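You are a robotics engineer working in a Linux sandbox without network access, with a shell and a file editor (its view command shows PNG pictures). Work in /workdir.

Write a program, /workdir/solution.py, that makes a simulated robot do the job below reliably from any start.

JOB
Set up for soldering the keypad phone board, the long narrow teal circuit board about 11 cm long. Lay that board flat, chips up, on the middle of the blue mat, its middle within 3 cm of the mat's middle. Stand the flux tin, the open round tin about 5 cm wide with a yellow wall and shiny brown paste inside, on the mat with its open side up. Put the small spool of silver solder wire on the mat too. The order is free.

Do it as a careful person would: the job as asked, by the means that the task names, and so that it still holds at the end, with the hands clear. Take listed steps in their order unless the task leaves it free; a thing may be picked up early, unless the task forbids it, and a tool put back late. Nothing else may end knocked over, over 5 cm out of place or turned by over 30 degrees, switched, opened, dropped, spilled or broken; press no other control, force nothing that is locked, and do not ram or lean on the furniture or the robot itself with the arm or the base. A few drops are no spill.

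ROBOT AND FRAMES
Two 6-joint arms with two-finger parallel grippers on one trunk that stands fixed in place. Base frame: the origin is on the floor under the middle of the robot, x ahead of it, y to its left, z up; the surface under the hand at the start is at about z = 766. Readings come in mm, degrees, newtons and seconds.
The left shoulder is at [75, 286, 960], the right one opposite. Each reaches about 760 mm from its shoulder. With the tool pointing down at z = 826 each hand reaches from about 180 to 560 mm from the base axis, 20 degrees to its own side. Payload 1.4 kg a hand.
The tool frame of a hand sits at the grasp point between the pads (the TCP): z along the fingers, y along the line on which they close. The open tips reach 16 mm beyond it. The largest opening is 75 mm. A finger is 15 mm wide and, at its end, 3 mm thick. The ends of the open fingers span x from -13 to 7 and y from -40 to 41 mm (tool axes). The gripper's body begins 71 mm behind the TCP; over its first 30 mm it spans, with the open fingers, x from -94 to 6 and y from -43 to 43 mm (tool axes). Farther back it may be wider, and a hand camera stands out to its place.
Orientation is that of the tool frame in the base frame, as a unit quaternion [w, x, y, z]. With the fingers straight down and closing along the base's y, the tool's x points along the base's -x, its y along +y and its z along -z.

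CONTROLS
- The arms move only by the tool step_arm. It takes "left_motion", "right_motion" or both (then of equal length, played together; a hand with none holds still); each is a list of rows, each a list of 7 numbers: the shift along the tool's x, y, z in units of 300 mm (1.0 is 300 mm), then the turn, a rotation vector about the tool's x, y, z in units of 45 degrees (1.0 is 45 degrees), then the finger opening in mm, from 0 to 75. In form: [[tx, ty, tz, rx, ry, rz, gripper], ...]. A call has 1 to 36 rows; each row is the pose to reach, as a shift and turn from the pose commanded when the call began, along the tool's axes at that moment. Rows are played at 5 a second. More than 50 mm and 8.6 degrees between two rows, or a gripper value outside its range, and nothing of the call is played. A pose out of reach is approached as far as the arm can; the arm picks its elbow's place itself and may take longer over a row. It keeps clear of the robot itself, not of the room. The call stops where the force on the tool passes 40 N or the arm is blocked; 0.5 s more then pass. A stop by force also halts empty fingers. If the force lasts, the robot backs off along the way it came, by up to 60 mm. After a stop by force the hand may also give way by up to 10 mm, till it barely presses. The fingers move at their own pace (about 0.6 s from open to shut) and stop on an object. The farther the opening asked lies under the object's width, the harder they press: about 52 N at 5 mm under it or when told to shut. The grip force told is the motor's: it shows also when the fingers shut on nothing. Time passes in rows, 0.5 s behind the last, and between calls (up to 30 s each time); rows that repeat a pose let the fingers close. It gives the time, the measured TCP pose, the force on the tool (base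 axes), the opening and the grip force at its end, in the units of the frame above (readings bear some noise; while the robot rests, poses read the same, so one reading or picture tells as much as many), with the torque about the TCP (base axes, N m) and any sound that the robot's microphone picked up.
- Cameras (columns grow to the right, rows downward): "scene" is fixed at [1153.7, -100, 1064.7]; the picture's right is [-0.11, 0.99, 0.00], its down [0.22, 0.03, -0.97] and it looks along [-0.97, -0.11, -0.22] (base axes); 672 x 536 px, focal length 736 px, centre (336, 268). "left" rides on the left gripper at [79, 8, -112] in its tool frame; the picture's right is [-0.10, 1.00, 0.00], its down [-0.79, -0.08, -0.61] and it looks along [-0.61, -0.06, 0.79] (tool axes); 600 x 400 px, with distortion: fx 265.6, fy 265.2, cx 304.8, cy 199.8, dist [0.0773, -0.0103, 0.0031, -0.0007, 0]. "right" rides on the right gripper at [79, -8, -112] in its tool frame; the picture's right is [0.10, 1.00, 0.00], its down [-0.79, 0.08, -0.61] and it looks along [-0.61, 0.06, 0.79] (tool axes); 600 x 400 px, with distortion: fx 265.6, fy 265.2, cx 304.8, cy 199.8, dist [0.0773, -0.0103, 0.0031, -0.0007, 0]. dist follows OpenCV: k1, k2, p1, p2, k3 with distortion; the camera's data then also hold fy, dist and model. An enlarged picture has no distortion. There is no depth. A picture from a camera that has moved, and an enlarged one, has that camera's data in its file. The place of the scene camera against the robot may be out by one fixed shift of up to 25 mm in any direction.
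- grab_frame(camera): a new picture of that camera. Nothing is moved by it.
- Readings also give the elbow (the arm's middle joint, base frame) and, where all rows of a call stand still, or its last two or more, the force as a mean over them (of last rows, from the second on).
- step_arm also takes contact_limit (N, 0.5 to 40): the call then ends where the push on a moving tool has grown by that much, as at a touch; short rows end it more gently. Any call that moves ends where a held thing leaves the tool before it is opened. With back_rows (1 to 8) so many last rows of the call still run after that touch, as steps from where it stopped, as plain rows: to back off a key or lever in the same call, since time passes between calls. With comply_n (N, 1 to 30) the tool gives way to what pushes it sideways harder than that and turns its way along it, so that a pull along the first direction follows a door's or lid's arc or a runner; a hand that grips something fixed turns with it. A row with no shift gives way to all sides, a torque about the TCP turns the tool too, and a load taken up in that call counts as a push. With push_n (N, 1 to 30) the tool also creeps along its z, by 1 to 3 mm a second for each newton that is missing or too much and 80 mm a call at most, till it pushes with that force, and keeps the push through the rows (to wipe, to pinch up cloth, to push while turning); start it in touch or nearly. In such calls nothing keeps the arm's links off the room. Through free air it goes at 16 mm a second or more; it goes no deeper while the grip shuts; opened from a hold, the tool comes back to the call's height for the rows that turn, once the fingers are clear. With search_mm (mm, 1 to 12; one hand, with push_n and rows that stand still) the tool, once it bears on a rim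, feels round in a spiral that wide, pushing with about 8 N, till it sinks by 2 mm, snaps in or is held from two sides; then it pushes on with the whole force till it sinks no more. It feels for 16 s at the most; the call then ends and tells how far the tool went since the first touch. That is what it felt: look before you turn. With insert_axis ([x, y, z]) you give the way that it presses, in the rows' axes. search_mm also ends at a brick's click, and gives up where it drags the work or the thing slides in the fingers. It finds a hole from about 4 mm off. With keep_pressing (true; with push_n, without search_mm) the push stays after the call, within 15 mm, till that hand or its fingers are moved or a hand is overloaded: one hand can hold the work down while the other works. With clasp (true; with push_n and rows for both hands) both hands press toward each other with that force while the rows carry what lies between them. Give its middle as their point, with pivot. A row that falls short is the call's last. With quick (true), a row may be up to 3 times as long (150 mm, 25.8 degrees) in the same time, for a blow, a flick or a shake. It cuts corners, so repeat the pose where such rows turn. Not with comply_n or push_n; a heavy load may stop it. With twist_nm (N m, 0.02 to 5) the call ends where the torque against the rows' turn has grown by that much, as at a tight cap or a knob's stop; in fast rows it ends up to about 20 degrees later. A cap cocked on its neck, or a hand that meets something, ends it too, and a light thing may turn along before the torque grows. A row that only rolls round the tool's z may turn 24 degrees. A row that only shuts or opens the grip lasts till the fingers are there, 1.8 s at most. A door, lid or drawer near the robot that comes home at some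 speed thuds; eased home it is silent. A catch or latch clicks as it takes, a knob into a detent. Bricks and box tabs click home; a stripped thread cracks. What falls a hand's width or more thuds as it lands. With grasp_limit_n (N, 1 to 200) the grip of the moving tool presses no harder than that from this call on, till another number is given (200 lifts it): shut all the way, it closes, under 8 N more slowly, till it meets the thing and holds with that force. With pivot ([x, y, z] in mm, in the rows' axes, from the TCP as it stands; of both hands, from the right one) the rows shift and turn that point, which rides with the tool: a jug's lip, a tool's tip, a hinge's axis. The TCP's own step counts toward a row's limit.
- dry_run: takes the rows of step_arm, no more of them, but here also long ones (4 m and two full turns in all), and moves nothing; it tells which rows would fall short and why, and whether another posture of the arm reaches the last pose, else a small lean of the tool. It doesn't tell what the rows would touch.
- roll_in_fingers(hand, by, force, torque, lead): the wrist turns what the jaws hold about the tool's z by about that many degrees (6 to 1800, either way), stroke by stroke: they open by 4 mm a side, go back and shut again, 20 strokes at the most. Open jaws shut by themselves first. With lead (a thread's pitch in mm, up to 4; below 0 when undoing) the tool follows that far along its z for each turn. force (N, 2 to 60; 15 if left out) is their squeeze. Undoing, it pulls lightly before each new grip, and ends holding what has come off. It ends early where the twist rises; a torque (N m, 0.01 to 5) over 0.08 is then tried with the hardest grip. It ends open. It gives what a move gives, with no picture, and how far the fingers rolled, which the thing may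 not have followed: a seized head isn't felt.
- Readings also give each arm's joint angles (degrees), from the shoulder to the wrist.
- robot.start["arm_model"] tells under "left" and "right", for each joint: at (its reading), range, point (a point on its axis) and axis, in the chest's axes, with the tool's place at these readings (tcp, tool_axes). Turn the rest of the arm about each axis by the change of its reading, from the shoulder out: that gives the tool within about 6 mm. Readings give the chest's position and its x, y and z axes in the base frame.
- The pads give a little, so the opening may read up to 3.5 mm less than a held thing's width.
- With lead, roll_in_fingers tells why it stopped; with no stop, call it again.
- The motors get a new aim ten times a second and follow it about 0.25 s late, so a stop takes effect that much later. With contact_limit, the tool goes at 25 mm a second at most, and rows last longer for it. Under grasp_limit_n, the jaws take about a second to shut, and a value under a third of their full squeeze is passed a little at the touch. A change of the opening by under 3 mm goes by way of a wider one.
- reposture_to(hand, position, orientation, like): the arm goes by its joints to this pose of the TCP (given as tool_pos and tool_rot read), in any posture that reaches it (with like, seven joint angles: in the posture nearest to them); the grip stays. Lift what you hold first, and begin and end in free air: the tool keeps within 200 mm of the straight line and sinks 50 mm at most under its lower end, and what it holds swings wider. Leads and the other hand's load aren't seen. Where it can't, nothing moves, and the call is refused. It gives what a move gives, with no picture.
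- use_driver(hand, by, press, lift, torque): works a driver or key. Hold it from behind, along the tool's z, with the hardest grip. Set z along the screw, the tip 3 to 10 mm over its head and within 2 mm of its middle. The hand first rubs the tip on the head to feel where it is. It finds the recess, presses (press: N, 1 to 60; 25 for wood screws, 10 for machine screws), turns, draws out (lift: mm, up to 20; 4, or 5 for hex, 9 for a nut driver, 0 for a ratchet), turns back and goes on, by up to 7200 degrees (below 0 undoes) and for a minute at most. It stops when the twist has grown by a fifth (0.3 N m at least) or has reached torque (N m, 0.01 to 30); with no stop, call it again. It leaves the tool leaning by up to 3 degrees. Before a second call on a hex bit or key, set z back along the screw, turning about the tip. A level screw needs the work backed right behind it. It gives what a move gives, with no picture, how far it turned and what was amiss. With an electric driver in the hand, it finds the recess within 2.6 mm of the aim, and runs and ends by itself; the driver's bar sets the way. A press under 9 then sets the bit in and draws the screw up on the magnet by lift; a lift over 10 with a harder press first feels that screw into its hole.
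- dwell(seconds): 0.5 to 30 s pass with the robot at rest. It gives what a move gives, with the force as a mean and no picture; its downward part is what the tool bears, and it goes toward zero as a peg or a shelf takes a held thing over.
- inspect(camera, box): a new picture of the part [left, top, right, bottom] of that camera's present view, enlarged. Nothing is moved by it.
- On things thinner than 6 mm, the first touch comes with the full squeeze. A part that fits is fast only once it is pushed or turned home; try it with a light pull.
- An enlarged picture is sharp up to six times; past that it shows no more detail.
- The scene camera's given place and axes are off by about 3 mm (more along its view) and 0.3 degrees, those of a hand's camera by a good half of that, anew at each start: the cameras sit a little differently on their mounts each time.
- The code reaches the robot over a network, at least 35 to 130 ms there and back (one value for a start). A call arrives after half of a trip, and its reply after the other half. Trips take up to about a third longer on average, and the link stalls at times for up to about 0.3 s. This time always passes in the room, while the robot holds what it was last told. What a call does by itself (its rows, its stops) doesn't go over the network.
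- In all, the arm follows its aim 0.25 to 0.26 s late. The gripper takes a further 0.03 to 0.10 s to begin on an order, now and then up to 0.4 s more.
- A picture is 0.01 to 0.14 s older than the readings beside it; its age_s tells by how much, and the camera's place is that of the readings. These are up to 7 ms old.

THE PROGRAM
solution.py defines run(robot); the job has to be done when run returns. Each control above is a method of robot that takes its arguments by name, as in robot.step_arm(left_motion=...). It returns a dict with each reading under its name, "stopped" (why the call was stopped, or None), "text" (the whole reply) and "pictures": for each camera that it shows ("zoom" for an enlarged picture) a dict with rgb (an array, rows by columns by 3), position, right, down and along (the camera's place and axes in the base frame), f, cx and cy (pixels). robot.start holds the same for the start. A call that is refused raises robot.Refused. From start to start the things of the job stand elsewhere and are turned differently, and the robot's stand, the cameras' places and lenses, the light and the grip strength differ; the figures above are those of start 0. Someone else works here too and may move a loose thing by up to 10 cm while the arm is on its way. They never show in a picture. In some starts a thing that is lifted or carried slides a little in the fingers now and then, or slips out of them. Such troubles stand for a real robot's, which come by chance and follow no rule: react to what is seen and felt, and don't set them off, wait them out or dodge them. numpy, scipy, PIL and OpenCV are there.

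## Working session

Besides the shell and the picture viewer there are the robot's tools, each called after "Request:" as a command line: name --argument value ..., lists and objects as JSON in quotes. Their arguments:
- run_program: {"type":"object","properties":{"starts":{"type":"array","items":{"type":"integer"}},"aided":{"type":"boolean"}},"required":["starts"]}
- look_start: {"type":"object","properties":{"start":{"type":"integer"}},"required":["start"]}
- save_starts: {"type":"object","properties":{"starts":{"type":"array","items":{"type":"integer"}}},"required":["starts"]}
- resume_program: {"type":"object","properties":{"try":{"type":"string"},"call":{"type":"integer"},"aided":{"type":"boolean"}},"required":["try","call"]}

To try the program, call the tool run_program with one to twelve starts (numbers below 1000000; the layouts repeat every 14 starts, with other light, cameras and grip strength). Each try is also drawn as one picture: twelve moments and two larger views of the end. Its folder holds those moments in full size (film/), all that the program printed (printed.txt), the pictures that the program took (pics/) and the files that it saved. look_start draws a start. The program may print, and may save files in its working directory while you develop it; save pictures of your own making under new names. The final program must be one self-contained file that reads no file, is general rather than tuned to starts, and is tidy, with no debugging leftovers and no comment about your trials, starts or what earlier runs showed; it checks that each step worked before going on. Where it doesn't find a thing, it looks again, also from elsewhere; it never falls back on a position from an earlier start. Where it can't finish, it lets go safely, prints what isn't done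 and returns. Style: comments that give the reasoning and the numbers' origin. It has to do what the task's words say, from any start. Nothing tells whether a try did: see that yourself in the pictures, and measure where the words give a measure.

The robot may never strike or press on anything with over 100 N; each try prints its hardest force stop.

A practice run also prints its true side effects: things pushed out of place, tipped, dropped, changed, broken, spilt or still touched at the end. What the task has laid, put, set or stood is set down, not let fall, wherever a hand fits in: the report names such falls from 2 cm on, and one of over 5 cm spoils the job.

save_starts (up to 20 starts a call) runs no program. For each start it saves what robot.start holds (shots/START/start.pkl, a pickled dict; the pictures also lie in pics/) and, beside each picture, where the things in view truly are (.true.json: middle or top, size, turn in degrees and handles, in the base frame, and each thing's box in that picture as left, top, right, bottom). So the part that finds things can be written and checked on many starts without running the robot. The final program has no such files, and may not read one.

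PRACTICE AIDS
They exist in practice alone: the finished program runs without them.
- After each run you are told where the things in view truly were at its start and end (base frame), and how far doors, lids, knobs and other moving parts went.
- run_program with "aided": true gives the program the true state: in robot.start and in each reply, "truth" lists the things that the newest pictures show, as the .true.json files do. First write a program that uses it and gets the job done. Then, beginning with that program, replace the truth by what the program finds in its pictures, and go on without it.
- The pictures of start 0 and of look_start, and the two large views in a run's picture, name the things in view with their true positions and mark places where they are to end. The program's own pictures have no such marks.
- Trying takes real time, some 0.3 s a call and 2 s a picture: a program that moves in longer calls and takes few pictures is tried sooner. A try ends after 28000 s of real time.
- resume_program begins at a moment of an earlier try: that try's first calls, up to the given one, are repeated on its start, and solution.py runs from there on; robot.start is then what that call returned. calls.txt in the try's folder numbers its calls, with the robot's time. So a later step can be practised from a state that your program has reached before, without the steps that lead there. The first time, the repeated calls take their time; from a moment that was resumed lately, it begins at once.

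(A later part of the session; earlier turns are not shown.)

```bash
cd /workdir && cat src/p1_head.py src/p2_view.py
```

```text
"""Set up for soldering: the keypad phone board on the middle of the blue mat,
the flux tin and the solder spool on the mat beside it.

The arm's readings are a few millimetres and degrees off, so they serve only as
a first guess. The hand camera surveys the bench from several places, the views
are aligned on the mat's own texture, and every later picture is placed on that
map, which tells where the hand really is. The things are found by fitting
their outlines to the pictures. After every move the bench is surveyed anew, and
whatever is not yet (or no longer) in its place is moved next.

Units are mm, degrees and newtons. Positions are in the map's frame, which is
the base frame to within a few millimetres.
"""
from collections import namedtuple
from itertools import product

import cv2
import numpy as np
from scipy.ndimage import map_coordinates, maximum_filter
from scipy.optimize import least_squares
from scipy.spatial.transform import Rotation

SHEET_Z = 766.0             # the white sheet under the mat: the given surface height
MAT_Z = SHEET_Z + 4.0       # the mat is 4 mm thick
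MAT_SIZE = (284.0, 339.0)   # the smallest rectangle round the mat, which is not quite square-cut
UP = np.array([0.0, 0.0, 1.0])


class Trouble(Exception):
    """A step did not work; the message says what was seen or felt."""


# ------------------------------------------------------------------ geometry

def turn(vector):
    """Rotation matrix of a rotation vector in degrees."""
    return cv2.Rodrigues(np.radians(np.asarray(vector, float)))[0]


def turn_of(matrix):
    """Rotation vector, in degrees, of a rotation matrix."""
    return Rotation.from_matrix(matrix).as_rotvec(degrees=True)


def attitude(yaw, lean):
    """Tool axes with the closing line level, the hand facing `yaw` and the
    fingers pointing `lean` degrees forward of straight down."""
    return turn([0, 0, yaw]) @ turn([0, -lean, 0]) @ np.diag([-1.0, 1.0, -1.0])


def wrap(angle, period=360.0):
    return (angle + period / 2) % period - period / 2


def box(xs, ys, zs):
    return np.array([(x, y, z) for x in xs for y in ys for z in zs], float)


def blur(image, sigma):
    return cv2.GaussianBlur(image.astype(np.float32), (0, 0), sigma)


def disc(size):
    return cv2.getStructuringElement(cv2.MORPH_ELLIPSE, (size, size))


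def morph(mask, operation, size):
    return cv2.morphologyEx(mask.astype(np.uint8), operation, disc(size)) > 0


def distance_to(mask):
    return cv2.distanceTransform((~mask).astype(np.uint8), cv2.DIST_L2, 5)


class Grid:
    """A raster over the bench; rows run along x and columns along y."""

    def __init__(self, low, high, step=1.0):
        self.low, self.step = np.array(low, float), step
        self.shape = tuple(np.ceil((np.array(high) - self.low) / step).astype(int))
        self.xy = self.low + step * np.moveaxis(np.indices(self.shape), 0, -1)

    def points(self, z):
        return np.dstack([self.xy, np.broadcast_to(z, self.shape)])

    def to_xy(self, pixels):
        return self.low + self.step * np.asarray(pixels, float)[..., ::-1]

    def to_pixels(self, points):
        return ((np.asarray(points, float)[..., :2] - self.low) / self.step)[..., ::-1]

    def read(self, raster, points, outside=0.0):
        cells = np.rint(self.to_pixels(points)).astype(int)
        column, row = cells[..., 0], cells[..., 1]
        inside = (row >= 0) & (row < self.shape[0]) & (column >= 0) & (column < self.shape[1])
        return np.where(inside, raster[row * inside, column * inside], outside)

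    def fill(self, points):
        """Mask of the convex hull of the points."""
        mask = np.zeros(self.shape, np.uint8)
        cv2.fillConvexPoly(mask, cv2.convexHull(np.rint(self.to_pixels(points)).astype(np.int32)), 1)
        return mask > 0


# ------------------------------------------------------------------ pictures

def camera_axes(picture):
    axes = np.array([picture["right"], picture["down"], picture["along"]], float).T
    return Rotation.from_matrix(axes).as_matrix()


def edge_field(image):
    """Edge direction as (cos, sin) of its doubled angle, so that light-to-dark and
    dark-to-light count alike and plain clutter averages to zero. It saturates
    at a contrast of about 5 % a pixel, which makes it blind to the lighting."""
    level = np.log(blur(image, 0.7) + 12)
    gx = cv2.Sobel(level, cv2.CV_32F, 1, 0, scale=1 / 8)
    gy = cv2.Sobel(level, cv2.CV_32F, 0, 1, scale=1 / 8)
    xx, yy, xy = (gx * gx).mean(2), (gy * gy).mean(2), (gx * gy).mean(2)
    return np.dstack([yy - xx, -2 * xy]) / (xx + yy + 0.05 ** 2)[..., None]


def doubled(direction):
    """(cos, sin) of the doubled angle of 2-D directions."""
    x, y = direction[..., 0], direction[..., 1]
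    return np.stack([x * x - y * y, 2 * x * y], -1) / (x * x + y * y + 1e-9)[..., None]


class View:
    """A picture and its camera's pose. `error` is how the hand truly lies
    against its reading: a shift, then a turn about the TCP."""

    def __init__(self, picture, tool=None, gap=0.0):
        self.rgb = np.ascontiguousarray(picture["rgb"])
        self.focal = np.array([picture["f"], picture.get("fy", picture["f"])])
        self.centre = np.array([picture["cx"], picture["cy"]])
        self.dist = picture.get("dist", np.zeros(5))
        self.read_eye, self.read_axes = np.array(picture["position"], float), camera_axes(picture)
        self.pivot = self.read_eye if tool is None else tool[0]
        self.set_error(np.zeros(6))
        self.clear = np.full(self.rgb.shape[:2], 255, np.uint8)
        if tool is not None:
            self.mask_gripper(tool, gap)
        self.fields = {0.0: edge_field(self.rgb)}

    def smoothed(self, sigma):
        """The picture's edge field, blurred so that it attracts from farther off."""
        if sigma not in self.fields:
            self.fields[sigma] = blur(self.fields[0.0], sigma)
        return self.fields[sigma]

    def mask_gripper(self, tool, gap):
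        """Marks the pixels that the two fingers and the gripper's body cover."""
        finger = np.vstack([box((8, -6), (-1, 4), (17,)), box((-52,), (-1, 22), (-32,)),
                            box((11,), (30,), (-45,)), box((11, -90), (-1, 30), (-58,))])
        parts = [(finger + [0, gap / 2, 0]) * [1, side, 1] for side in (-1, 1)]
        for part in parts + [box((11, -94), (-45, 45), (-52, -90))]:
            pixels = self.project(tool[0] + part @ tool[1].T).astype(np.int32)
            cv2.fillConvexPoly(self.clear, cv2.convexHull(pixels), 0)

    def pose_with(self, error):
        twist = turn(error[3:])
        return self.pivot + error[:3] + twist @ (self.read_eye - self.pivot), twist @ self.read_axes

    def set_error(self, error):
        self.error = np.array(error, float)
        self.eye, self.axes = self.pose_with(self.error)

    def project(self, points):
        local = (points - self.eye) @ self.axes
        # Far outside the picture the lens model folds back; clipping keeps such points outside.
        x, y = np.moveaxis(np.clip(local[..., :2] / np.maximum(local[..., 2:], 1.0), -1.6, 1.6), -1, 0)
        k1, k2, p1, p2 = self.dist[:4]
        r2 = x * x + y * y
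        radial = 1 + k1 * r2 + k2 * r2 * r2
        bent = np.stack([x * radial + 2 * p1 * x * y + p2 * (r2 + 2 * x * x),
                         y * radial + p1 * (r2 + 2 * y * y) + 2 * p2 * x * y], -1)
        return bent * self.focal + self.centre

    def sample(self, image, pixels):
        """The image's values at a 2-D array of pixels, and which of them are in clear view."""
        pixels = pixels.astype(np.float32)
        return (cv2.remap(image, pixels, None, cv2.INTER_LINEAR),
                cv2.remap(self.clear, pixels, None, cv2.INTER_LINEAR) == 255)

    def plan(self, grid, z):
        """The picture as seen from straight above, true to scale at height z."""
        return self.sample(self.rgb, self.project(grid.points(z)))

    def rays(self, points):
        return (points - self.eye) @ self.axes

    def hits(self, rays, error, z):
        """Where the rays would meet the heights z if the hand had this error."""
        eye, axes = self.pose_with(error)
        along = rays @ axes.T
        return eye[:2] + along[:, :2] * ((z - eye[2]) / along[:, 2])[:, None]


def white_of(image, seen):
    """The white sheet's colour, scaled to green = 1. The sheet is the only large
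    surface round the mat that is bright in all three channels."""
    pixels = image[seen].astype(np.float32)
    pixels = pixels[pixels.max(1) < 250]
    dullest = pixels.min(1)
    white = np.median(pixels[dullest >= np.percentile(dullest, 92)], axis=0)
    return white / white[1]


def colours(image, white):
    """Green level, red / green and blue / green after white balance."""
    red, green, blue = np.moveaxis(image / white + 1, -1, 0)
    return green, red / green, blue / green


def mat_blue(image, white):
    """Clean mat measures red / green 0.4 and blue / green 1.0 to 1.35; the blue
    tools round it lie at 1.45 and more."""
    _, red, blue = colours(image, white)
    return (red < 0.62) & (blue > 0.95) & (blue < 1.42)


def largest_part(mask):
    count, labels, stats, _ = cv2.connectedComponentsWithStats(mask.astype(np.uint8))
    if count < 2:
        raise Trouble("no blue mat is in view")
    return labels == 1 + np.argmax(stats[1:, cv2.CC_STAT_AREA])


def texture(image, seen):
    """Fine detail of a plan, free of shadows and exposure."""
    level, weight = np.log(image[..., 1:].mean(2) + 10), seen.astype(np.float32)
    fine, coarse = (blur(level * weight, s) / (blur(weight, s) + 1e-6) for s in (0.8, 6))
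    return (fine - coarse) * weight


def match_patches(first, second, usable, reach):
    """Pixel pairs at which 23 mm patches of two plans agree, sought within `reach`."""
    half = 11
    rim = half + reach
    inner = cv2.blur(usable.astype(np.float32), (2 * half + 1,) * 2) > 0.97
    inner[:rim] = inner[-rim:] = inner[:, :rim] = inner[:, -rim:] = False
    corners = cv2.goodFeaturesToTrack(first, 160, 0.002, 8, mask=inner.astype(np.uint8), blockSize=13)
    pairs = []
    for u, v in ([] if corners is None else corners[:, 0].astype(int)):
        fit = cv2.matchTemplate(second[v - rim:v + rim + 1, u - rim:u + rim + 1],
                                first[v - half:v + half + 1, u - half:u + half + 1], cv2.TM_CCOEFF_NORMED)
        i, j = np.unravel_index(fit.argmax(), fit.shape)
        best = fit[i, j]
        if best < 0.7 or not (0 < i < 2 * reach and 0 < j < 2 * reach):
            continue
        du, dv = ((after - before) / (2 * (2 * best - before - after) + 1e-9)
                  for before, after in ((fit[i, j - 1], fit[i, j + 1]), (fit[i - 1, j], fit[i + 1, j])))
        # The mat's row of little squares repeats, so the best fit has to be the only one.
        fit[max(i - 3, 0):i + 4, max(j - 3, 0):j + 4] = 0
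        if fit.max() < best - 0.05:
            pairs.append((u, v, u + j - reach + du, v + i - reach + dv))
    pairs = np.reshape(pairs, (-1, 4))
    return pairs[:, :2], pairs[:, 2:]


def tempered(misses, tolerance):
    """2-D misses as Cauchy residuals: false matches and raised things lose their pull."""
    size = np.linalg.norm(misses, axis=1, keepdims=True) + 1e-9
    return (misses / size * np.sqrt(np.log1p((size / tolerance) ** 2))).ravel()


def median_plan(plans):
    """Per-cell median of the plans that see a cell, and which cells any of them sees."""
    stack = np.sort([np.where(seen[..., None], image, np.inf) for image, seen in plans], axis=0)
    count = np.sum([seen for _, seen in plans], axis=0)
    middle = [np.take_along_axis(stack, index[None, ..., None], 0)[0]
              for index in (np.maximum(count - 1, 0) // 2, count // 2)]
    return np.where(count[..., None] > 0, np.mean(middle, axis=0), 0).astype(np.float32), count > 0


# ----------------------------------------------------------- the bench's map

def rough_mat_middle(views):
    """The mat's middle to within a few centimetres, from pictures taken as read."""
    grid = Grid((100, -700), (1000, 700), 4.0)
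    blue = np.zeros(grid.shape, bool)
    for view in views:
        image, seen = view.plan(grid, MAT_Z)
        if seen.any():
            blue |= seen & mat_blue(image, white_of(image, seen))
    mat = largest_part(morph(blue, cv2.MORPH_OPEN, 7))
    return np.array(cv2.minAreaRect(grid.xy[mat].astype(np.float32))[0])


class Bench:
    """The mat's outline and a plan of the bench, made from overlapping views."""

    def __init__(self, views, middle):
        # The things may lie on the mat or up to about 20 cm beside it.
        self.grid = Grid(middle - [260, 290], middle + [260, 370])
        self.white = np.median([white_of(*view.plan(self.grid, MAT_Z)) for view in views], axis=0)
        # Start wide, on all that lies within the mat's half diagonal; end narrow, on bare mat.
        self.floor_z = np.full(self.grid.shape, MAT_Z)
        self.align(views, 24, 3.0, np.linalg.norm(self.grid.xy - middle, axis=-1) < 200)
        self.trace_mat(views)
        for reach, tolerance in ((8, 1.0), (4, 0.3)):
            self.align(views, reach, tolerance)
        self.rescale(views, self.trace_mat(views))
        self.trace_mat(views)
        self.views = views
        self.image, seen = median_plan([view.plan(self.grid, self.floor_z) for view in views])
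        self.texture, self.usable = texture(self.image, seen), self.bare(self.image, seen)

    def align(self, views, reach, tolerance, area=None):
        """Finds each view's error so that all of them agree on the floor's texture."""
        plans = []
        for view in views:
            image, seen = view.plan(self.grid, self.floor_z)
            usable = self.bare(image, seen) & self.on_mat if area is None else area
            plans.append((texture(image, seen), seen & usable))
        links = []
        for i, (first, usable_i) in enumerate(plans):
            for j, (second, usable_j) in enumerate(plans[:i]):
                a, b = map(self.floor_points, match_patches(first, second, usable_i & usable_j, reach))
                links.append((i, views[i].rays(a), j, views[j].rays(b), a[:, 2]))
        for k in range(len(views)):
            if sum(len(z) for i, _, j, _, z in links if k in (i, j)) < 20:
                raise Trouble("the views of the mat do not fit together")

        def residuals(flat):
            errors = flat.reshape(-1, 6)
            misses = [views[i].hits(a, errors[i], z) - views[j].hits(b, errors[j], z) for i, a, j, b, z in links]
            # The errors are some mm and degrees, and change by about 2 mm and 1 degree between postures.
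            common = errors.mean(0)
            return np.r_[tempered(np.vstack(misses), tolerance), common / [3, 3, 6, 4, 4, 4],
                         ((errors - common) / [2, 2, 2, 1, 1, 1]).ravel()]

        solved = least_squares(residuals, np.ravel([view.error for view in views]), max_nfev=20).x
        for view, error in zip(views, solved.reshape(-1, 6)):
            view.set_error(error)

    def floor_points(self, pixels):
        xy = self.grid.to_xy(pixels)
        return np.c_[xy, self.floor_at(xy)]

    def floor_at(self, points):
        return self.grid.read(self.floor_z, points, SHEET_Z)

    def trace_mat(self, views):
        """Finds the mat's outline and middle; returns the sides of the rectangle round it."""
        image, seen = median_plan([view.plan(self.grid, MAT_Z) for view in views])
        # Closing joins the pieces that a cable across the mat cuts it into.
        blue = morph(seen & mat_blue(image, self.white), cv2.MORPH_OPEN, 5)
        mat = largest_part(morph(blue, cv2.MORPH_CLOSE, 13))
        points = self.grid.xy[mat].astype(np.float32)
        self.on_mat = self.grid.fill(points)
        self.middle = self.grid.xy[self.on_mat].mean(0)
        self.inset, self.outset = distance_to(~self.on_mat), distance_to(self.on_mat)
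        self.floor_z = np.where(self.on_mat, MAT_Z, SHEET_Z)
        return np.sort(cv2.minAreaRect(points)[1])

    def rescale(self, views, sides):
        """The readings fix the map's scale to 2 %. The mat's depth does better, as both
        its long edges lie open; its length only tells that it is the mat."""
        scale, check = np.array(MAT_SIZE) / sides
        if abs(scale - 1) > 0.1 or abs(check / scale - 1) > 0.06:
            raise Trouble("the blue patch measures %.0f by %.0f mm, unlike the mat" % tuple(sides))
        for view in views:
            view.set_error(view.error + np.r_[(scale - 1) * (view.eye - [*self.middle, MAT_Z]), 0, 0, 0])

    def bare(self, image, seen):
        """Where a plan shows bare mat or bare sheet. The mat's stains go down to half
        its brightness and to a greenish grey; cables and brass are redder, the
        iron is darker, and chips and plastic are brighter in red."""
        green, red, blue = colours(blur(image, 0.7), self.white)
        clean = seen & self.on_mat & mat_blue(image, self.white)
        green = green / np.median(green[clean if clean.sum() > 500 else seen])
        mat = (green > 0.34) & (red < 0.98) & (red * green < 0.85) & (blue > 0.84) & (blue < 1.45)
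        sheet = (green > 0.55) & (np.abs(red - 1) < 0.13) & (np.abs(blue - 1) < 0.13)
        # Along the mat's edge the two blend.
        border = (self.inset < 4) & (self.outset < 4) & (green > 0.34) & (red < 1.1) & (blue > 0.87)
        return seen & (np.where(self.on_mat, mat, sheet) | border)

    def cables(self):
        """Cables on the mat. They have the colour of its stains, but are thin (under
        11 mm) and long (over 25 mm), and redder than the mat on both sides of them."""
        _, red, blue = colours(blur(self.image, 0.7), self.white)
        ridges = cv2.morphologyEx(np.log(red / blue), cv2.MORPH_TOPHAT, disc(11))
        thin = ((ridges > 0.33) & (self.inset > 2)).astype(np.uint8)
        found = np.zeros(self.grid.shape, bool)
        for angle in np.radians(np.arange(0, 180, 10)):
            u, v = round(12 * np.cos(angle)), round(12 * np.sin(angle))
            line = cv2.line(np.zeros((25, 25), np.uint8), (12 - u, 12 - v), (12 + u, 12 + v), 1)
            found |= cv2.morphologyEx(thin, cv2.MORPH_OPEN, line) > 0
        return morph(found, cv2.MORPH_DILATE, 3)

    def locate(self, view, guess):
        """Places a new view on the map. Where too little of the floor's texture is
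        in view it keeps the guessed error, and says so by returning False."""
        view.set_error(guess)
        for reach, tolerance in ((14, 1.5), (4, 0.4)):
            image, seen = view.plan(self.grid, self.floor_z)
            usable = self.usable & self.bare(image, seen)
            mapped, shown = map(self.floor_points, match_patches(self.texture, texture(image, seen), usable, reach))
            rays = view.rays(shown)

            def misses(error):
                return view.hits(rays, error, mapped[:, 2]) - mapped[:, :2]

            def residuals(error):
                return np.r_[tempered(misses(error), tolerance), (error - guess) / [3, 3, 2, 1, 1, 1]]

            view.set_error(least_squares(residuals, view.error, max_nfev=30).x)
        agreeing = np.linalg.norm(misses(view.error), axis=1) < 0.8
        view.stat = (int(agreeing.sum()), len(agreeing))
        if agreeing.sum() < max(10, 0.5 * len(agreeing)):
            view.set_error(guess)
            return False
        return True


# -------------------------------------------------------------- free space

class Clutter:
    """How much room there is round a point, for all things but one.

    A point is empty if the cameras see bare floor through it. That carves the
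    clutter out at a few heights, always on the large side."""
    LEVELS = np.array([1.5, 8.0, 16.0, 26.0, 36.0])      # over the floor
    TALLEST = 45.0      # nothing on or next to the mat is taller than the multimeter's 37 mm

    def __init__(self, bench, poses, without):
        self.bench, grid = bench, bench.grid
        bare, covered = np.zeros((2, len(self.LEVELS), *grid.shape))
        in_view = np.zeros(grid.shape, bool)
        for view in bench.views:
            image, seen = view.plan(grid, bench.floor_z)
            in_view |= seen
            # The job's things are known exactly, so what they hide is left out of the vote.
            for thing, pose in poses.items():
                shadow = view.hits(view.rays(thing.solid(pose)), view.error, pose[2])
                seen = seen & ~morph(grid.fill(shadow), cv2.MORPH_DILATE, 7)
            floor = bench.bare(image, seen)
            votes = np.dstack([floor, seen & ~floor]).astype(np.uint8)
            for k, level in enumerate(self.LEVELS):
                through = view.eye[:2] + (grid.xy - view.eye[:2]) / (1 - level / (view.eye[2] - MAT_Z))
                seen_through = cv2.remap(votes, grid.to_pixels(through).astype(np.float32), None, cv2.INTER_NEAREST)
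                bare[k] += seen_through[..., 0]
                covered[k] += seen_through[..., 1]
        self.room, self.masks = [], []
        below, cables = np.ones(grid.shape, bool), bench.cables()
        for k, level in enumerate(self.LEVELS):
            # Thin things blur away in the farther views, so near the floor a minority is believed.
            taken = covered[k] > (0.5 if k == 0 else 2.0) * bare[k]
            below &= morph(taken, cv2.MORPH_CLOSE, 9) | ~in_view
            mask = below | cables if level < 6 else below.copy()
            for thing, pose in poses.items():
                if thing is not without and level < thing.height + 1:
                    mask |= grid.fill(thing.solid(pose))
            self.masks.append(mask)
            self.room.append(distance_to(mask))

    def clearance(self, points):
        """The least sideways room that a set of points (last axis but one) has."""
        heights = points[..., 2] - self.bench.floor_at(points)
        level = np.clip(np.searchsorted(self.LEVELS, heights, side="right") - 1, 0, None)
        room = np.full(heights.shape, 99.0)
        for k, raster in enumerate(self.room):
            chosen = (level == k) & (heights < self.TALLEST)
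            room[chosen] = self.bench.grid.read(raster, points[chosen])
        # For fingertips down on the sheet, the mat's edge is a step.
        low = points[..., 2] < MAT_Z - 1
        room[low] = np.minimum(room[low], self.bench.grid.read(self.bench.outset, points[low]))
        return room.min(-1)
```

```bash
cd /workdir && cat src/p3_things.py src/p4_arm.py
```

```text
# ---------------------------------------------------------------- the things

def placed(local, poses):
    """Points of a thing's own frame at each pose (x, y, z of its underside, yaw)."""
    poses = np.asarray(poses, float)
    cos, sin = np.cos(np.radians(poses[..., 3:])), np.sin(np.radians(poses[..., 3:]))
    x, y, z = np.moveaxis(np.asarray(local, float), -1, 0)
    return np.stack([poses[..., :1] + cos * x - sin * y, poses[..., 1:2] + sin * x + cos * y,
                     poses[..., 2:3] + z], -1)


def line_edges(corners, z, spacing=3.0):
    """Points along a closed polygon, and the direction of the edge at each."""
    points, directions = [], []
    for start, end in zip(np.array(corners, float), np.roll(corners, -1, axis=0)):
        length = np.linalg.norm(end - start)
        count = max(1, round(length / spacing))
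        for k in range(count):
            points.append([*(start + (end - start) * (k + 0.5) / count), z])
            directions.append([*((end - start) / length), 0])
    return np.array(points), np.array(directions)


def circle_edges(centre, first_axis, second_axis, radius, count):
    angles = np.linspace(0, 2 * np.pi, count, endpoint=False)[:, None]
    return (centre + radius * (np.cos(angles) * first_axis + np.sin(angles) * second_axis),
            np.cos(angles) * second_axis - np.sin(angles) * first_axis)


def joined(edge_sets):
    return tuple(np.vstack(part) for part in zip(*edge_sets))


def rectangle(x0, x1, y0, y1):
    return [(x0, y0), (x1, y0), (x1, y1), (x0, y1)]


def peaks(raster, apart, count):
    cells = np.argwhere(raster == maximum_filter(raster, apart))
    return [tuple(cell) for cell in cells[np.argsort(-raster[tuple(cells.T)])[:count]]]


class Thing:
    """A thing's own frame has its origin under its middle and y along the line on
    which the fingers close. Subclasses give its measures, taken from close
    pictures, and `edges(eye)`: its visible edges for an eye in that frame."""
    period = 360.0      # the turn after which it looks the same; 0 for a round thing

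    def solid(self, pose):
        """Corner points of its body."""
        return placed([(*corner, z) for corner in self.outline for z in (0, self.height)], pose)

    def score(self, views, poses, smooth=0.0):
        """For each pose, how well the pictures' edges follow the thing's: 0 by chance, 1 at best."""
        total, count, wanted = 0.0, 0.0, 0
        typical = poses.mean(0)
        for view in views:
            eye = turn([0, 0, -typical[3]]) @ (view.eye - typical[:3])
            points, directions = self.edges(eye)
            pixels = view.project(placed(points, poses))
            along = view.project(placed(points + directions, poses)) - pixels
            field, seen = view.sample(view.smoothed(smooth), pixels)
            total = total + ((field * doubled(along)).sum(-1) * seen).sum(-1)
            count, wanted = count + seen.sum(-1), wanted + len(points)
        # A pose that is mostly out of view must not win on a few lucky points.
        return total / np.maximum(count, 0.35 * wanted)

    def refine(self, views, pose, stages):
        """Climbs to the best pose nearby; each stage is (step in mm, step in z, blur in pixels)."""
        pose = np.array(pose, float)
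        moves = box((0, -1, 1), (0, -1, 1), (0, -1, 1))
        lever = np.abs(self.outline).max()
        for step, rise, smooth in stages:
            steps = np.c_[moves[:, :2] * step, np.zeros(27), moves[:, 2] * np.degrees(step / lever) * bool(self.period)]
            if rise:
                # Height shows mostly as size, so it is tried along the line of sight.
                sight = np.mean([view.eye for view in views], axis=0) - pose[:3]
                steps = np.vstack([steps + np.r_[sign * rise * sight / sight[2], 0] for sign in (0, -1, 1)])
            for _ in range(8):
                scores = self.score(views, pose + steps, smooth)
                pose = pose + steps[scores.argmax()]
                if scores.argmax() == 0:
                    break
        return pose, scores.max()

    def template(self, eye, yaw, step):
        """Its edges as a plan at `plan_height` shows them to an eye at that offset from it."""
        points, directions = self.edges(turn([0, 0, -yaw]) @ eye)
        ends = placed(np.stack([points, points + directions]), [0, 0, 0, yaw])
        near, far = (eye + (ends - eye) * (self.plan_height - eye[2]) / (ends[..., 2:] - eye[2]))[..., :2]
        cells = np.rint(near / step).astype(int)
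        half = np.abs(cells).max()
        kernel = np.zeros((2 * half + 1, 2 * half + 1, 2), np.float32)
        np.add.at(kernel, tuple((cells + half).T), doubled((far - near)[:, ::-1]) / len(cells))
        return kernel

    def candidates(self, bench, count=12):
        """The poses at which its edges best fit the survey. A tall thing looks
        different from place to place, so each tile of the bench has its own template."""
        grid = Grid(bench.grid.low, bench.grid.xy[-1, -1], 1.5)
        yaws = np.arange(0, self.period, self.yaw_step) if self.period else np.zeros(1)
        size, rim = int(self.tile / grid.step), 30
        fits, weight = np.zeros((len(yaws), *grid.shape)), 0
        for view in bench.views:
            image, seen = view.plan(grid, bench.floor_at(grid.xy) + self.plan_height)
            seen = morph(seen, cv2.MORPH_ERODE, 5)
            weight = weight + seen
            field = np.pad(blur(edge_field(image) * seen[..., None], 0.8), ((rim, rim), (rim, rim), (0, 0)))
            for i, j in product(range(0, grid.shape[0], size), range(0, grid.shape[1], size)):
                tile = np.s_[i:i + size, j:j + size]
                if not seen[tile].any():
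                    continue
                eye = view.eye - [*grid.xy[tile][seen[tile]].mean(0), MAT_Z]
                patch = field[i:i + size + 2 * rim, j:j + size + 2 * rim]
                for fit, yaw in zip(fits, yaws):
                    kernel = self.template(eye, yaw, grid.step)
                    match = sum(cv2.filter2D(patch[..., k], -1, kernel[..., k]) for k in (0, 1))
                    fit[tile] += match[rim:-rim, rim:-rim] * seen[tile]
        return [np.array([*grid.xy[cell], bench.floor_at(grid.xy[cell]), yaws[fits[:, cell[0], cell[1]].argmax()]])
                for cell in peaks(fits.max(0) / np.maximum(weight, 2.5), 9, count)]

    def search(self, views, pose, reach):
        """The best pose within `reach` of this one, and its score."""
        shifts = np.arange(-reach, reach + 1, 1.5)
        around = box(shifts, shifts, (0,))
        yaws = self.yaw_step * np.linspace(-1, 1, 5) if self.period else np.zeros(1)
        trials = [pose + np.c_[around, np.full(len(around), yaw)] for yaw in yaws]
        scores = np.concatenate([self.score(views, trial, 1.0) for trial in trials])
        return self.refine(views, np.vstack(trials)[scores.argmax()], [(0.8, 0, 1.0), (0.4, 0, 0.0)])

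    def shades(self, views, pose, white, local):
        """Colours (see `colours`) that the views show at points of the thing."""
        samples = [view.sample(view.rgb, view.project(placed(local, pose))[None]) for view in views]
        return colours(np.vstack([image[seen] for image, seen in samples]), white)

    def best_of(self, bench, guesses):
        """The best fit near any of these poses, or None if none looks like it."""
        best, best_score = None, self.least_score
        for pose in guesses:
            pose, score = self.refine(bench.views, pose, [(1.0, 0, 1.0), (0.5, 0.5, 0.0)])
            DBG('   fit', self.name, pose, round(score, 2), self.coloured_right(bench.views, pose, bench.white)) if score > self.least_score - 0.07 else 0
            if score > best_score and self.coloured_right(bench.views, pose, bench.white):
                best, best_score = pose, score
        return best

    def stayed(self, views, pose):
        """Whether the newest view of that place still shows it: someone may have moved it during the survey."""
        for view in reversed(views):
            _, seen = view.sample(view.rgb, view.project(self.solid(pose))[None])
            if seen.all():
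                DBG('   stayed', self.name, round(self.score([view], pose[None], 1.0)[0], 2))
                return self.score([view], pose[None], 1.0)[0] > 0.4 * self.least_score
        return True

    def find(self, bench, last):
        """Its pose in the survey, or None. The whole bench is searched unless it is still near `last`."""
        pose = None if last is None else self.best_of(bench, [self.search(bench.views, last, 6)[0]])
        return self.best_of(bench, self.candidates(bench)) if pose is None else pose


class Board(Thing):
    name = "keypad phone board"
    height, plan_height, width = 3.0, 2.0, 37.0
    outline = np.array([(-50, -10), (-50, 15), (-36, 18.5), (43, 18.5), (50, 12), (50, -10), (44, -18.5), (-45, -18.5)])
    yaw_step, least_score, tile = 6.0, 0.45, 1000.0
    leeway = 21.0       # of the 30 mm allowed; the rest is for the error in the mat's middle
    # Only its 1.2 mm edge can be pinched, so the fingertips go right down to the floor.
    tip_height, least_lean, grip_turns, inset = 0.0, 0, (0, 180), 0.0
    # Its parts: the small can, a black chip, the SIM holder, a white chip, the
    # shield frame, the chip in that frame and the connector.
    parts = [rectangle(-32, -22.3, -20, -11.5), rectangle(-21, -15.5, -10, -2), rectangle(-23, -9, 1, 17),
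             rectangle(-11.5, -6.5, -19, -14), [(7, -18.5), (7, 13.5), (26, 13.5), (27.5, 3), (35, 0), (36, -18.5)],
             rectangle(15, 25.5, -12, -2), rectangle(45.5, 50, -10, 11.5)]
    pattern = joined([line_edges(part, 2.5) for part in parts] + [line_edges(outline, 1.0, 6.0)])

    def edges(self, eye):
        return self.pattern

    def coloured_right(self, views, pose, white):
        # The bare strip across its middle is teal; the other phone board is near black.
        _, red, _ = self.shades(views, pose, white, box((-3, 0, 3), (-10, -5, 0, 5, 10), (1,)))
        return red.size > 0 and np.median(red) < 0.9


class Tin(Thing):
    name = "flux tin"
    height, plan_height, width = 12.0, 12.0, 46.0
    period, least_score, tile = 0.0, 0.62, 75.0
    tip_height, least_lean, grip_turns, inset = 2.5, 9, range(-60, 121, 15), 27.0
    rim = circle_edges(height * UP, *np.eye(3)[:2], width / 2, 40)
    outline = rim[0][::2, :2]

    def edges(self, eye):
        points, directions = self.rim
        facing = (points[:, :2] * (eye[:2] - points[:, :2])).sum(1) > 0.15 * self.width / 2 * eye[2]
        return joined([self.rim, (points[facing] - self.height * UP, directions[facing])])

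    def coloured_right(self, views, pose, white):
        # The brown paste lacks blue, except under its solder blobs and its gloss.
        _, red, blue = self.shades(views, pose, white, box(range(-14, 15, 4), range(-14, 15, 4), (10,)))
        return red.size > 0 and np.mean((blue < 0.88) & (red > 0.95)) > 0.25


class Spool(Thing):
    """Lies on its side, its axis along y."""
    name = "solder spool"
    height, plan_height, width = 29.0, 14.5, 39.0
    outline = np.array(rectangle(-14.5, 14.5, -19.5, 19.5))
    period, yaw_step, least_score = 180.0, 15.0, 0.37
    core, bore = 11.5, 4.5      # radii of the wound wire and of the hole through it
    flange, tile = 2.0, 75.0
    # Held by its end faces it cannot roll, and the fingers keep off the loose end of its wire.
    tip_height, least_lean, grip_turns, inset = 5.0, 9, (0, 180), 30.0

    def edges(self, eye):
        across, axis, _ = np.eye(3)
        middle, end = self.height / 2 * UP, self.width / 2
        sight = (eye - middle) / np.linalg.norm(eye - middle)
        side = np.array([sight[2], 0, -sight[0]]) / np.hypot(sight[0], sight[2])
        along = np.linspace(-14, 14, 12)[:, None] * axis
        sets = [(middle + along + sign * self.core * side, np.tile(axis, (12, 1))) for sign in (-1, 1)]
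        for offset in (-end, self.flange - end, end - self.flange, end):
            sets.append(circle_edges(middle + offset * axis, across, UP, self.height / 2, 18))
        if abs(sight[1]) > 0.3:
            sets.append(circle_edges(middle + np.sign(sight[1]) * end * axis, across, UP, self.bore, 8))
        points, directions = joined(sets)
        # Drop what lies behind the core or a flange.
        way = points[:, None] - middle + np.arange(1.0, 50, 1.5)[:, None] * sight
        radius, offset = np.hypot(way[..., 0], way[..., 2]), np.abs(way[..., 1])
        body = np.where(offset > end - self.flange - 0.1, self.height / 2, self.core)
        shown = ~((radius < body - 0.3) & (offset < end + 0.1)).any(1)
        return points[shown], directions[shown]

    def coloured_right(self, views, pose, white):
        # Silver: grey, tinged by whatever it mirrors.
        _, red, blue = self.shades(views, pose, white, box((-6, -2, 2, 6), range(-12, 13, 6), (self.height / 2,)))
        return red.size > 0 and abs(np.median(red) - 1) < 0.25 and abs(np.median(blue) - 1) < 0.2


# ------------------------------------------------------------------- the arm

class Arm:
    """One arm: its kinematics, its moves and its camera. Poses are the hand's true
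    ones on the map; `error` (see View) turns them into readings and back."""
    OPEN = 75.0
    # Friction lets a joint trail its command by this many degrees, either way. The
    # shoulder's share alone is 7 mm at the hand.
    DEAD_BAND = np.array([0.18, 0.8, 0.12, 0.12, 0.28, 0.2])
    BEARING = 6.0       # an upward force that friction, about 2 N in that direction, cannot explain

    def __init__(self, robot, side):
        self.robot, self.side, self.reply = robot, side, robot.start
        model = robot.start["arm_model"][side]
        chest, origin = np.array(robot.start["chest axes"]).T, np.array(robot.start["chest position"])
        used = np.any(model["axis"], axis=1)
        self.rest, self.limits = np.array(model["at"])[used], np.array(model["range"])[used]
        self.pivots = np.array(model["point"])[used] @ chest.T + origin
        self.hinges = np.array(model["axis"])[used] @ chest.T
        self.rest_tool = chest @ model["tcp"] + origin, chest @ np.array(model["tool_axes"]).T
        self.used, self.opening, self.error = used, self.OPEN, np.zeros(6)
        self.lead = np.zeros(6)     # how far each joint's command is ahead of its reading

    def read(self, name):
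        return np.array(self.reply[self.side + "_" + name], float)

    @property
    def gap(self):
        return float(self.read("finger_gap"))

    @property
    def push(self):
        return self.read("wrist_force")[2]

    @property
    def joints(self):
        return self.read("joint angles")[self.used]

    @property
    def reading(self):
        return self.read("tool_pos"), Rotation.from_quat(np.roll(self.read("tool_rot"), -1)).as_matrix()

    @property
    def pose(self):
        position, axes = self.reading
        return position + self.error[:3], turn(self.error[3:]) @ axes

    def forward(self, joints):
        """The tool's position and axes at these joint angles, and their Jacobian."""
        spin, shift, pivots, hinges = np.eye(3), np.zeros(3), [], []
        for hinge, pivot, angle in zip(self.hinges, self.pivots, joints - self.rest):
            pivots.append(spin @ pivot + shift)
            hinges.append(spin @ hinge)
            step = turn(hinge * angle)
            spin, shift = spin @ step, shift + spin @ (pivot - step @ pivot)
        position = spin @ self.rest_tool[0] + shift
        return position, spin @ self.rest_tool[1], np.hstack([np.cross(hinges, position - pivots), hinges]).T

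    def inverse(self, position, axes):
        """Joint angles for a true pose, in the arm's present posture; None if it is out of reach."""
        joints = self.joints
        # The model is a few mm off the readings; working from the present pose cancels that.
        modelled, now = self.forward(joints), self.pose
        position = modelled[0] + position - now[0]
        axes = modelled[1] @ now[1].T @ axes
        weights = np.array([1, 1, 1, 200, 200, 200])     # a radian counts as 200 mm, the hand's length
        for _ in range(40):
            at, spin, jacobian = self.forward(joints)
            miss = weights * np.r_[position - at, cv2.Rodrigues(axes @ spin.T)[0].ravel()]
            if np.linalg.norm(miss) < 0.1:
                return joints
            jacobian = weights[:, None] * jacobian
            step = np.degrees(np.linalg.solve(jacobian.T @ jacobian + 25 * np.eye(6), jacobian.T @ miss))
            joints = np.clip(joints + step * min(1, 25 / np.abs(step).max()), *self.limits.T)
        return None

    def reaches(self, position, axes, bend=30.0):
        """Whether a pose is in reach with room for corrections: 4 degrees from every
        joint's stop, and the elbow bent by `bend`, as a straight arm steers badly."""
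        joints = self.inverse(position, axes)
        return joints is not None and joints[2] > bend and np.abs(joints[:, None] - self.limits).min() > 4

    def drive(self, goal, lead, stride=25.0, **options):
        """Commands the joints straight to `goal` + `lead`, about `stride` mm a row. Straight
        in the joint angles, the way is in reach wherever its ends are."""
        joints = self.joints
        origin, spin, _ = self.forward(joints + self.lead)
        path = [self.forward(angles + lead) for angles in np.linspace(joints, goal, 9)]
        path = np.array([np.r_[spin.T @ (at - origin), turn_of(spin.T @ axes)] for at, axes, _ in path])
        # A degree of turn counts as 4 mm. Of a call's 36 rows the first sets the lead and the last two stand still.
        longest = np.linalg.norm(np.diff(path, axis=0) * [1, 1, 1, 4, 4, 4], axis=1).max()
        count = int(np.clip(np.ceil(8 * longest / stride), 1, 33))
        shares = np.minimum(np.arange(count + 3) / count, 1)
        rows = np.transpose([np.interp(shares, np.linspace(0, 1, 9), column) for column in path.T])
        rows = np.c_[rows / [300, 300, 300, 45, 45, 45], np.full(len(rows), self.opening)]
        self.reply = self.robot.step_arm(**{self.side + "_motion": rows.tolist()}, **options)
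        DBG('      play', len(rows), path[-1][:3], '->', self.pose[0], 'F', round(self.push, 1), 'gap', self.gap, 'lead', goal + lead - self.joints, self.reply["stopped"] or '', 'SHORT' if 'out of reach' in self.reply['text'] else '')
        if self.reply["stopped"]:
            self.lead = np.zeros(6)
            raise Trouble(self.reply["stopped"].split(";")[0])
        # A joint that has just run freely trails by little more than its dead band;
        # holding the estimate to that keeps errors from piling up in it.
        bound = np.where(np.abs(self.joints - joints) > 2, self.DEAD_BAND + 0.5, 4.0)
        self.lead = np.clip(goal + lead - self.joints, -bound, bound)

    def move(self, position, axes, stride=25.0):
        """One move, good to about 2 mm: each joint is led by its dead band."""
        goal = self.inverse(position, axes)
        if goal is None:
            raise Trouble("the hand cannot reach (%.0f, %.0f, %.0f)" % tuple(position))
        way = np.sign(goal - self.joints) * (np.abs(goal - self.joints) > 0.1)
        too_little = way * self.lead < self.DEAD_BAND * np.abs(way)
        self.drive(goal, np.where(too_little, way * self.DEAD_BAND, self.lead), stride)

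    def settle(self, position, axes, within, stride=25.0):
        """Moves until the hand is that near, unless something is in its way."""
        for _ in range(5):
            self.move(position, axes, stride)
            at, spin = self.pose
            miss = np.linalg.norm(position - at)
            if self.push > self.BEARING or (miss < within and np.linalg.norm(turn_of(axes @ spin.T)) < within / 3):
                break
        if miss > within + 5:
            raise Trouble("the hand is held up %.0f mm short of its aim" % miss)

    def touch_down(self, spot, axes):
        """Lowers the hand over a spot until it bears on something; returns its height there.
        Friction swamps a light touch in the force reading, but the soft arm shows it by
        falling behind. In free air it does so by 5 mm at most; 8 mm press with about 3 N."""
        aim = self.pose[0][2]
        for _ in range(16):
            aim -= 5
            self.move(np.array([*spot[:2], self.pose[0][2] - 5]), axes, stride=2.5)
            DBG('   down', round(self.pose[0][2] - spot[2], 1), round(self.pose[0][2] - aim, 1), round(self.push, 1))
            if self.pose[0][2] - aim > 8 or self.push > self.BEARING:
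                return self.pose[0][2]
        raise Trouble("the hand met no floor")

    def relax(self):
        """Takes the command back to where the arm is, so that it neither pushes nor springs."""
        self.drive(self.joints, np.zeros(6))

    def grip(self, opening, **options):
        self.opening = opening
        self.drive(self.joints, self.lead, **options)

    def look(self):
        view = View(self.robot.grab_frame(camera=self.side)["pictures"][self.side], self.reading, self.gap)
        view.set_error(self.error)
        return view
```

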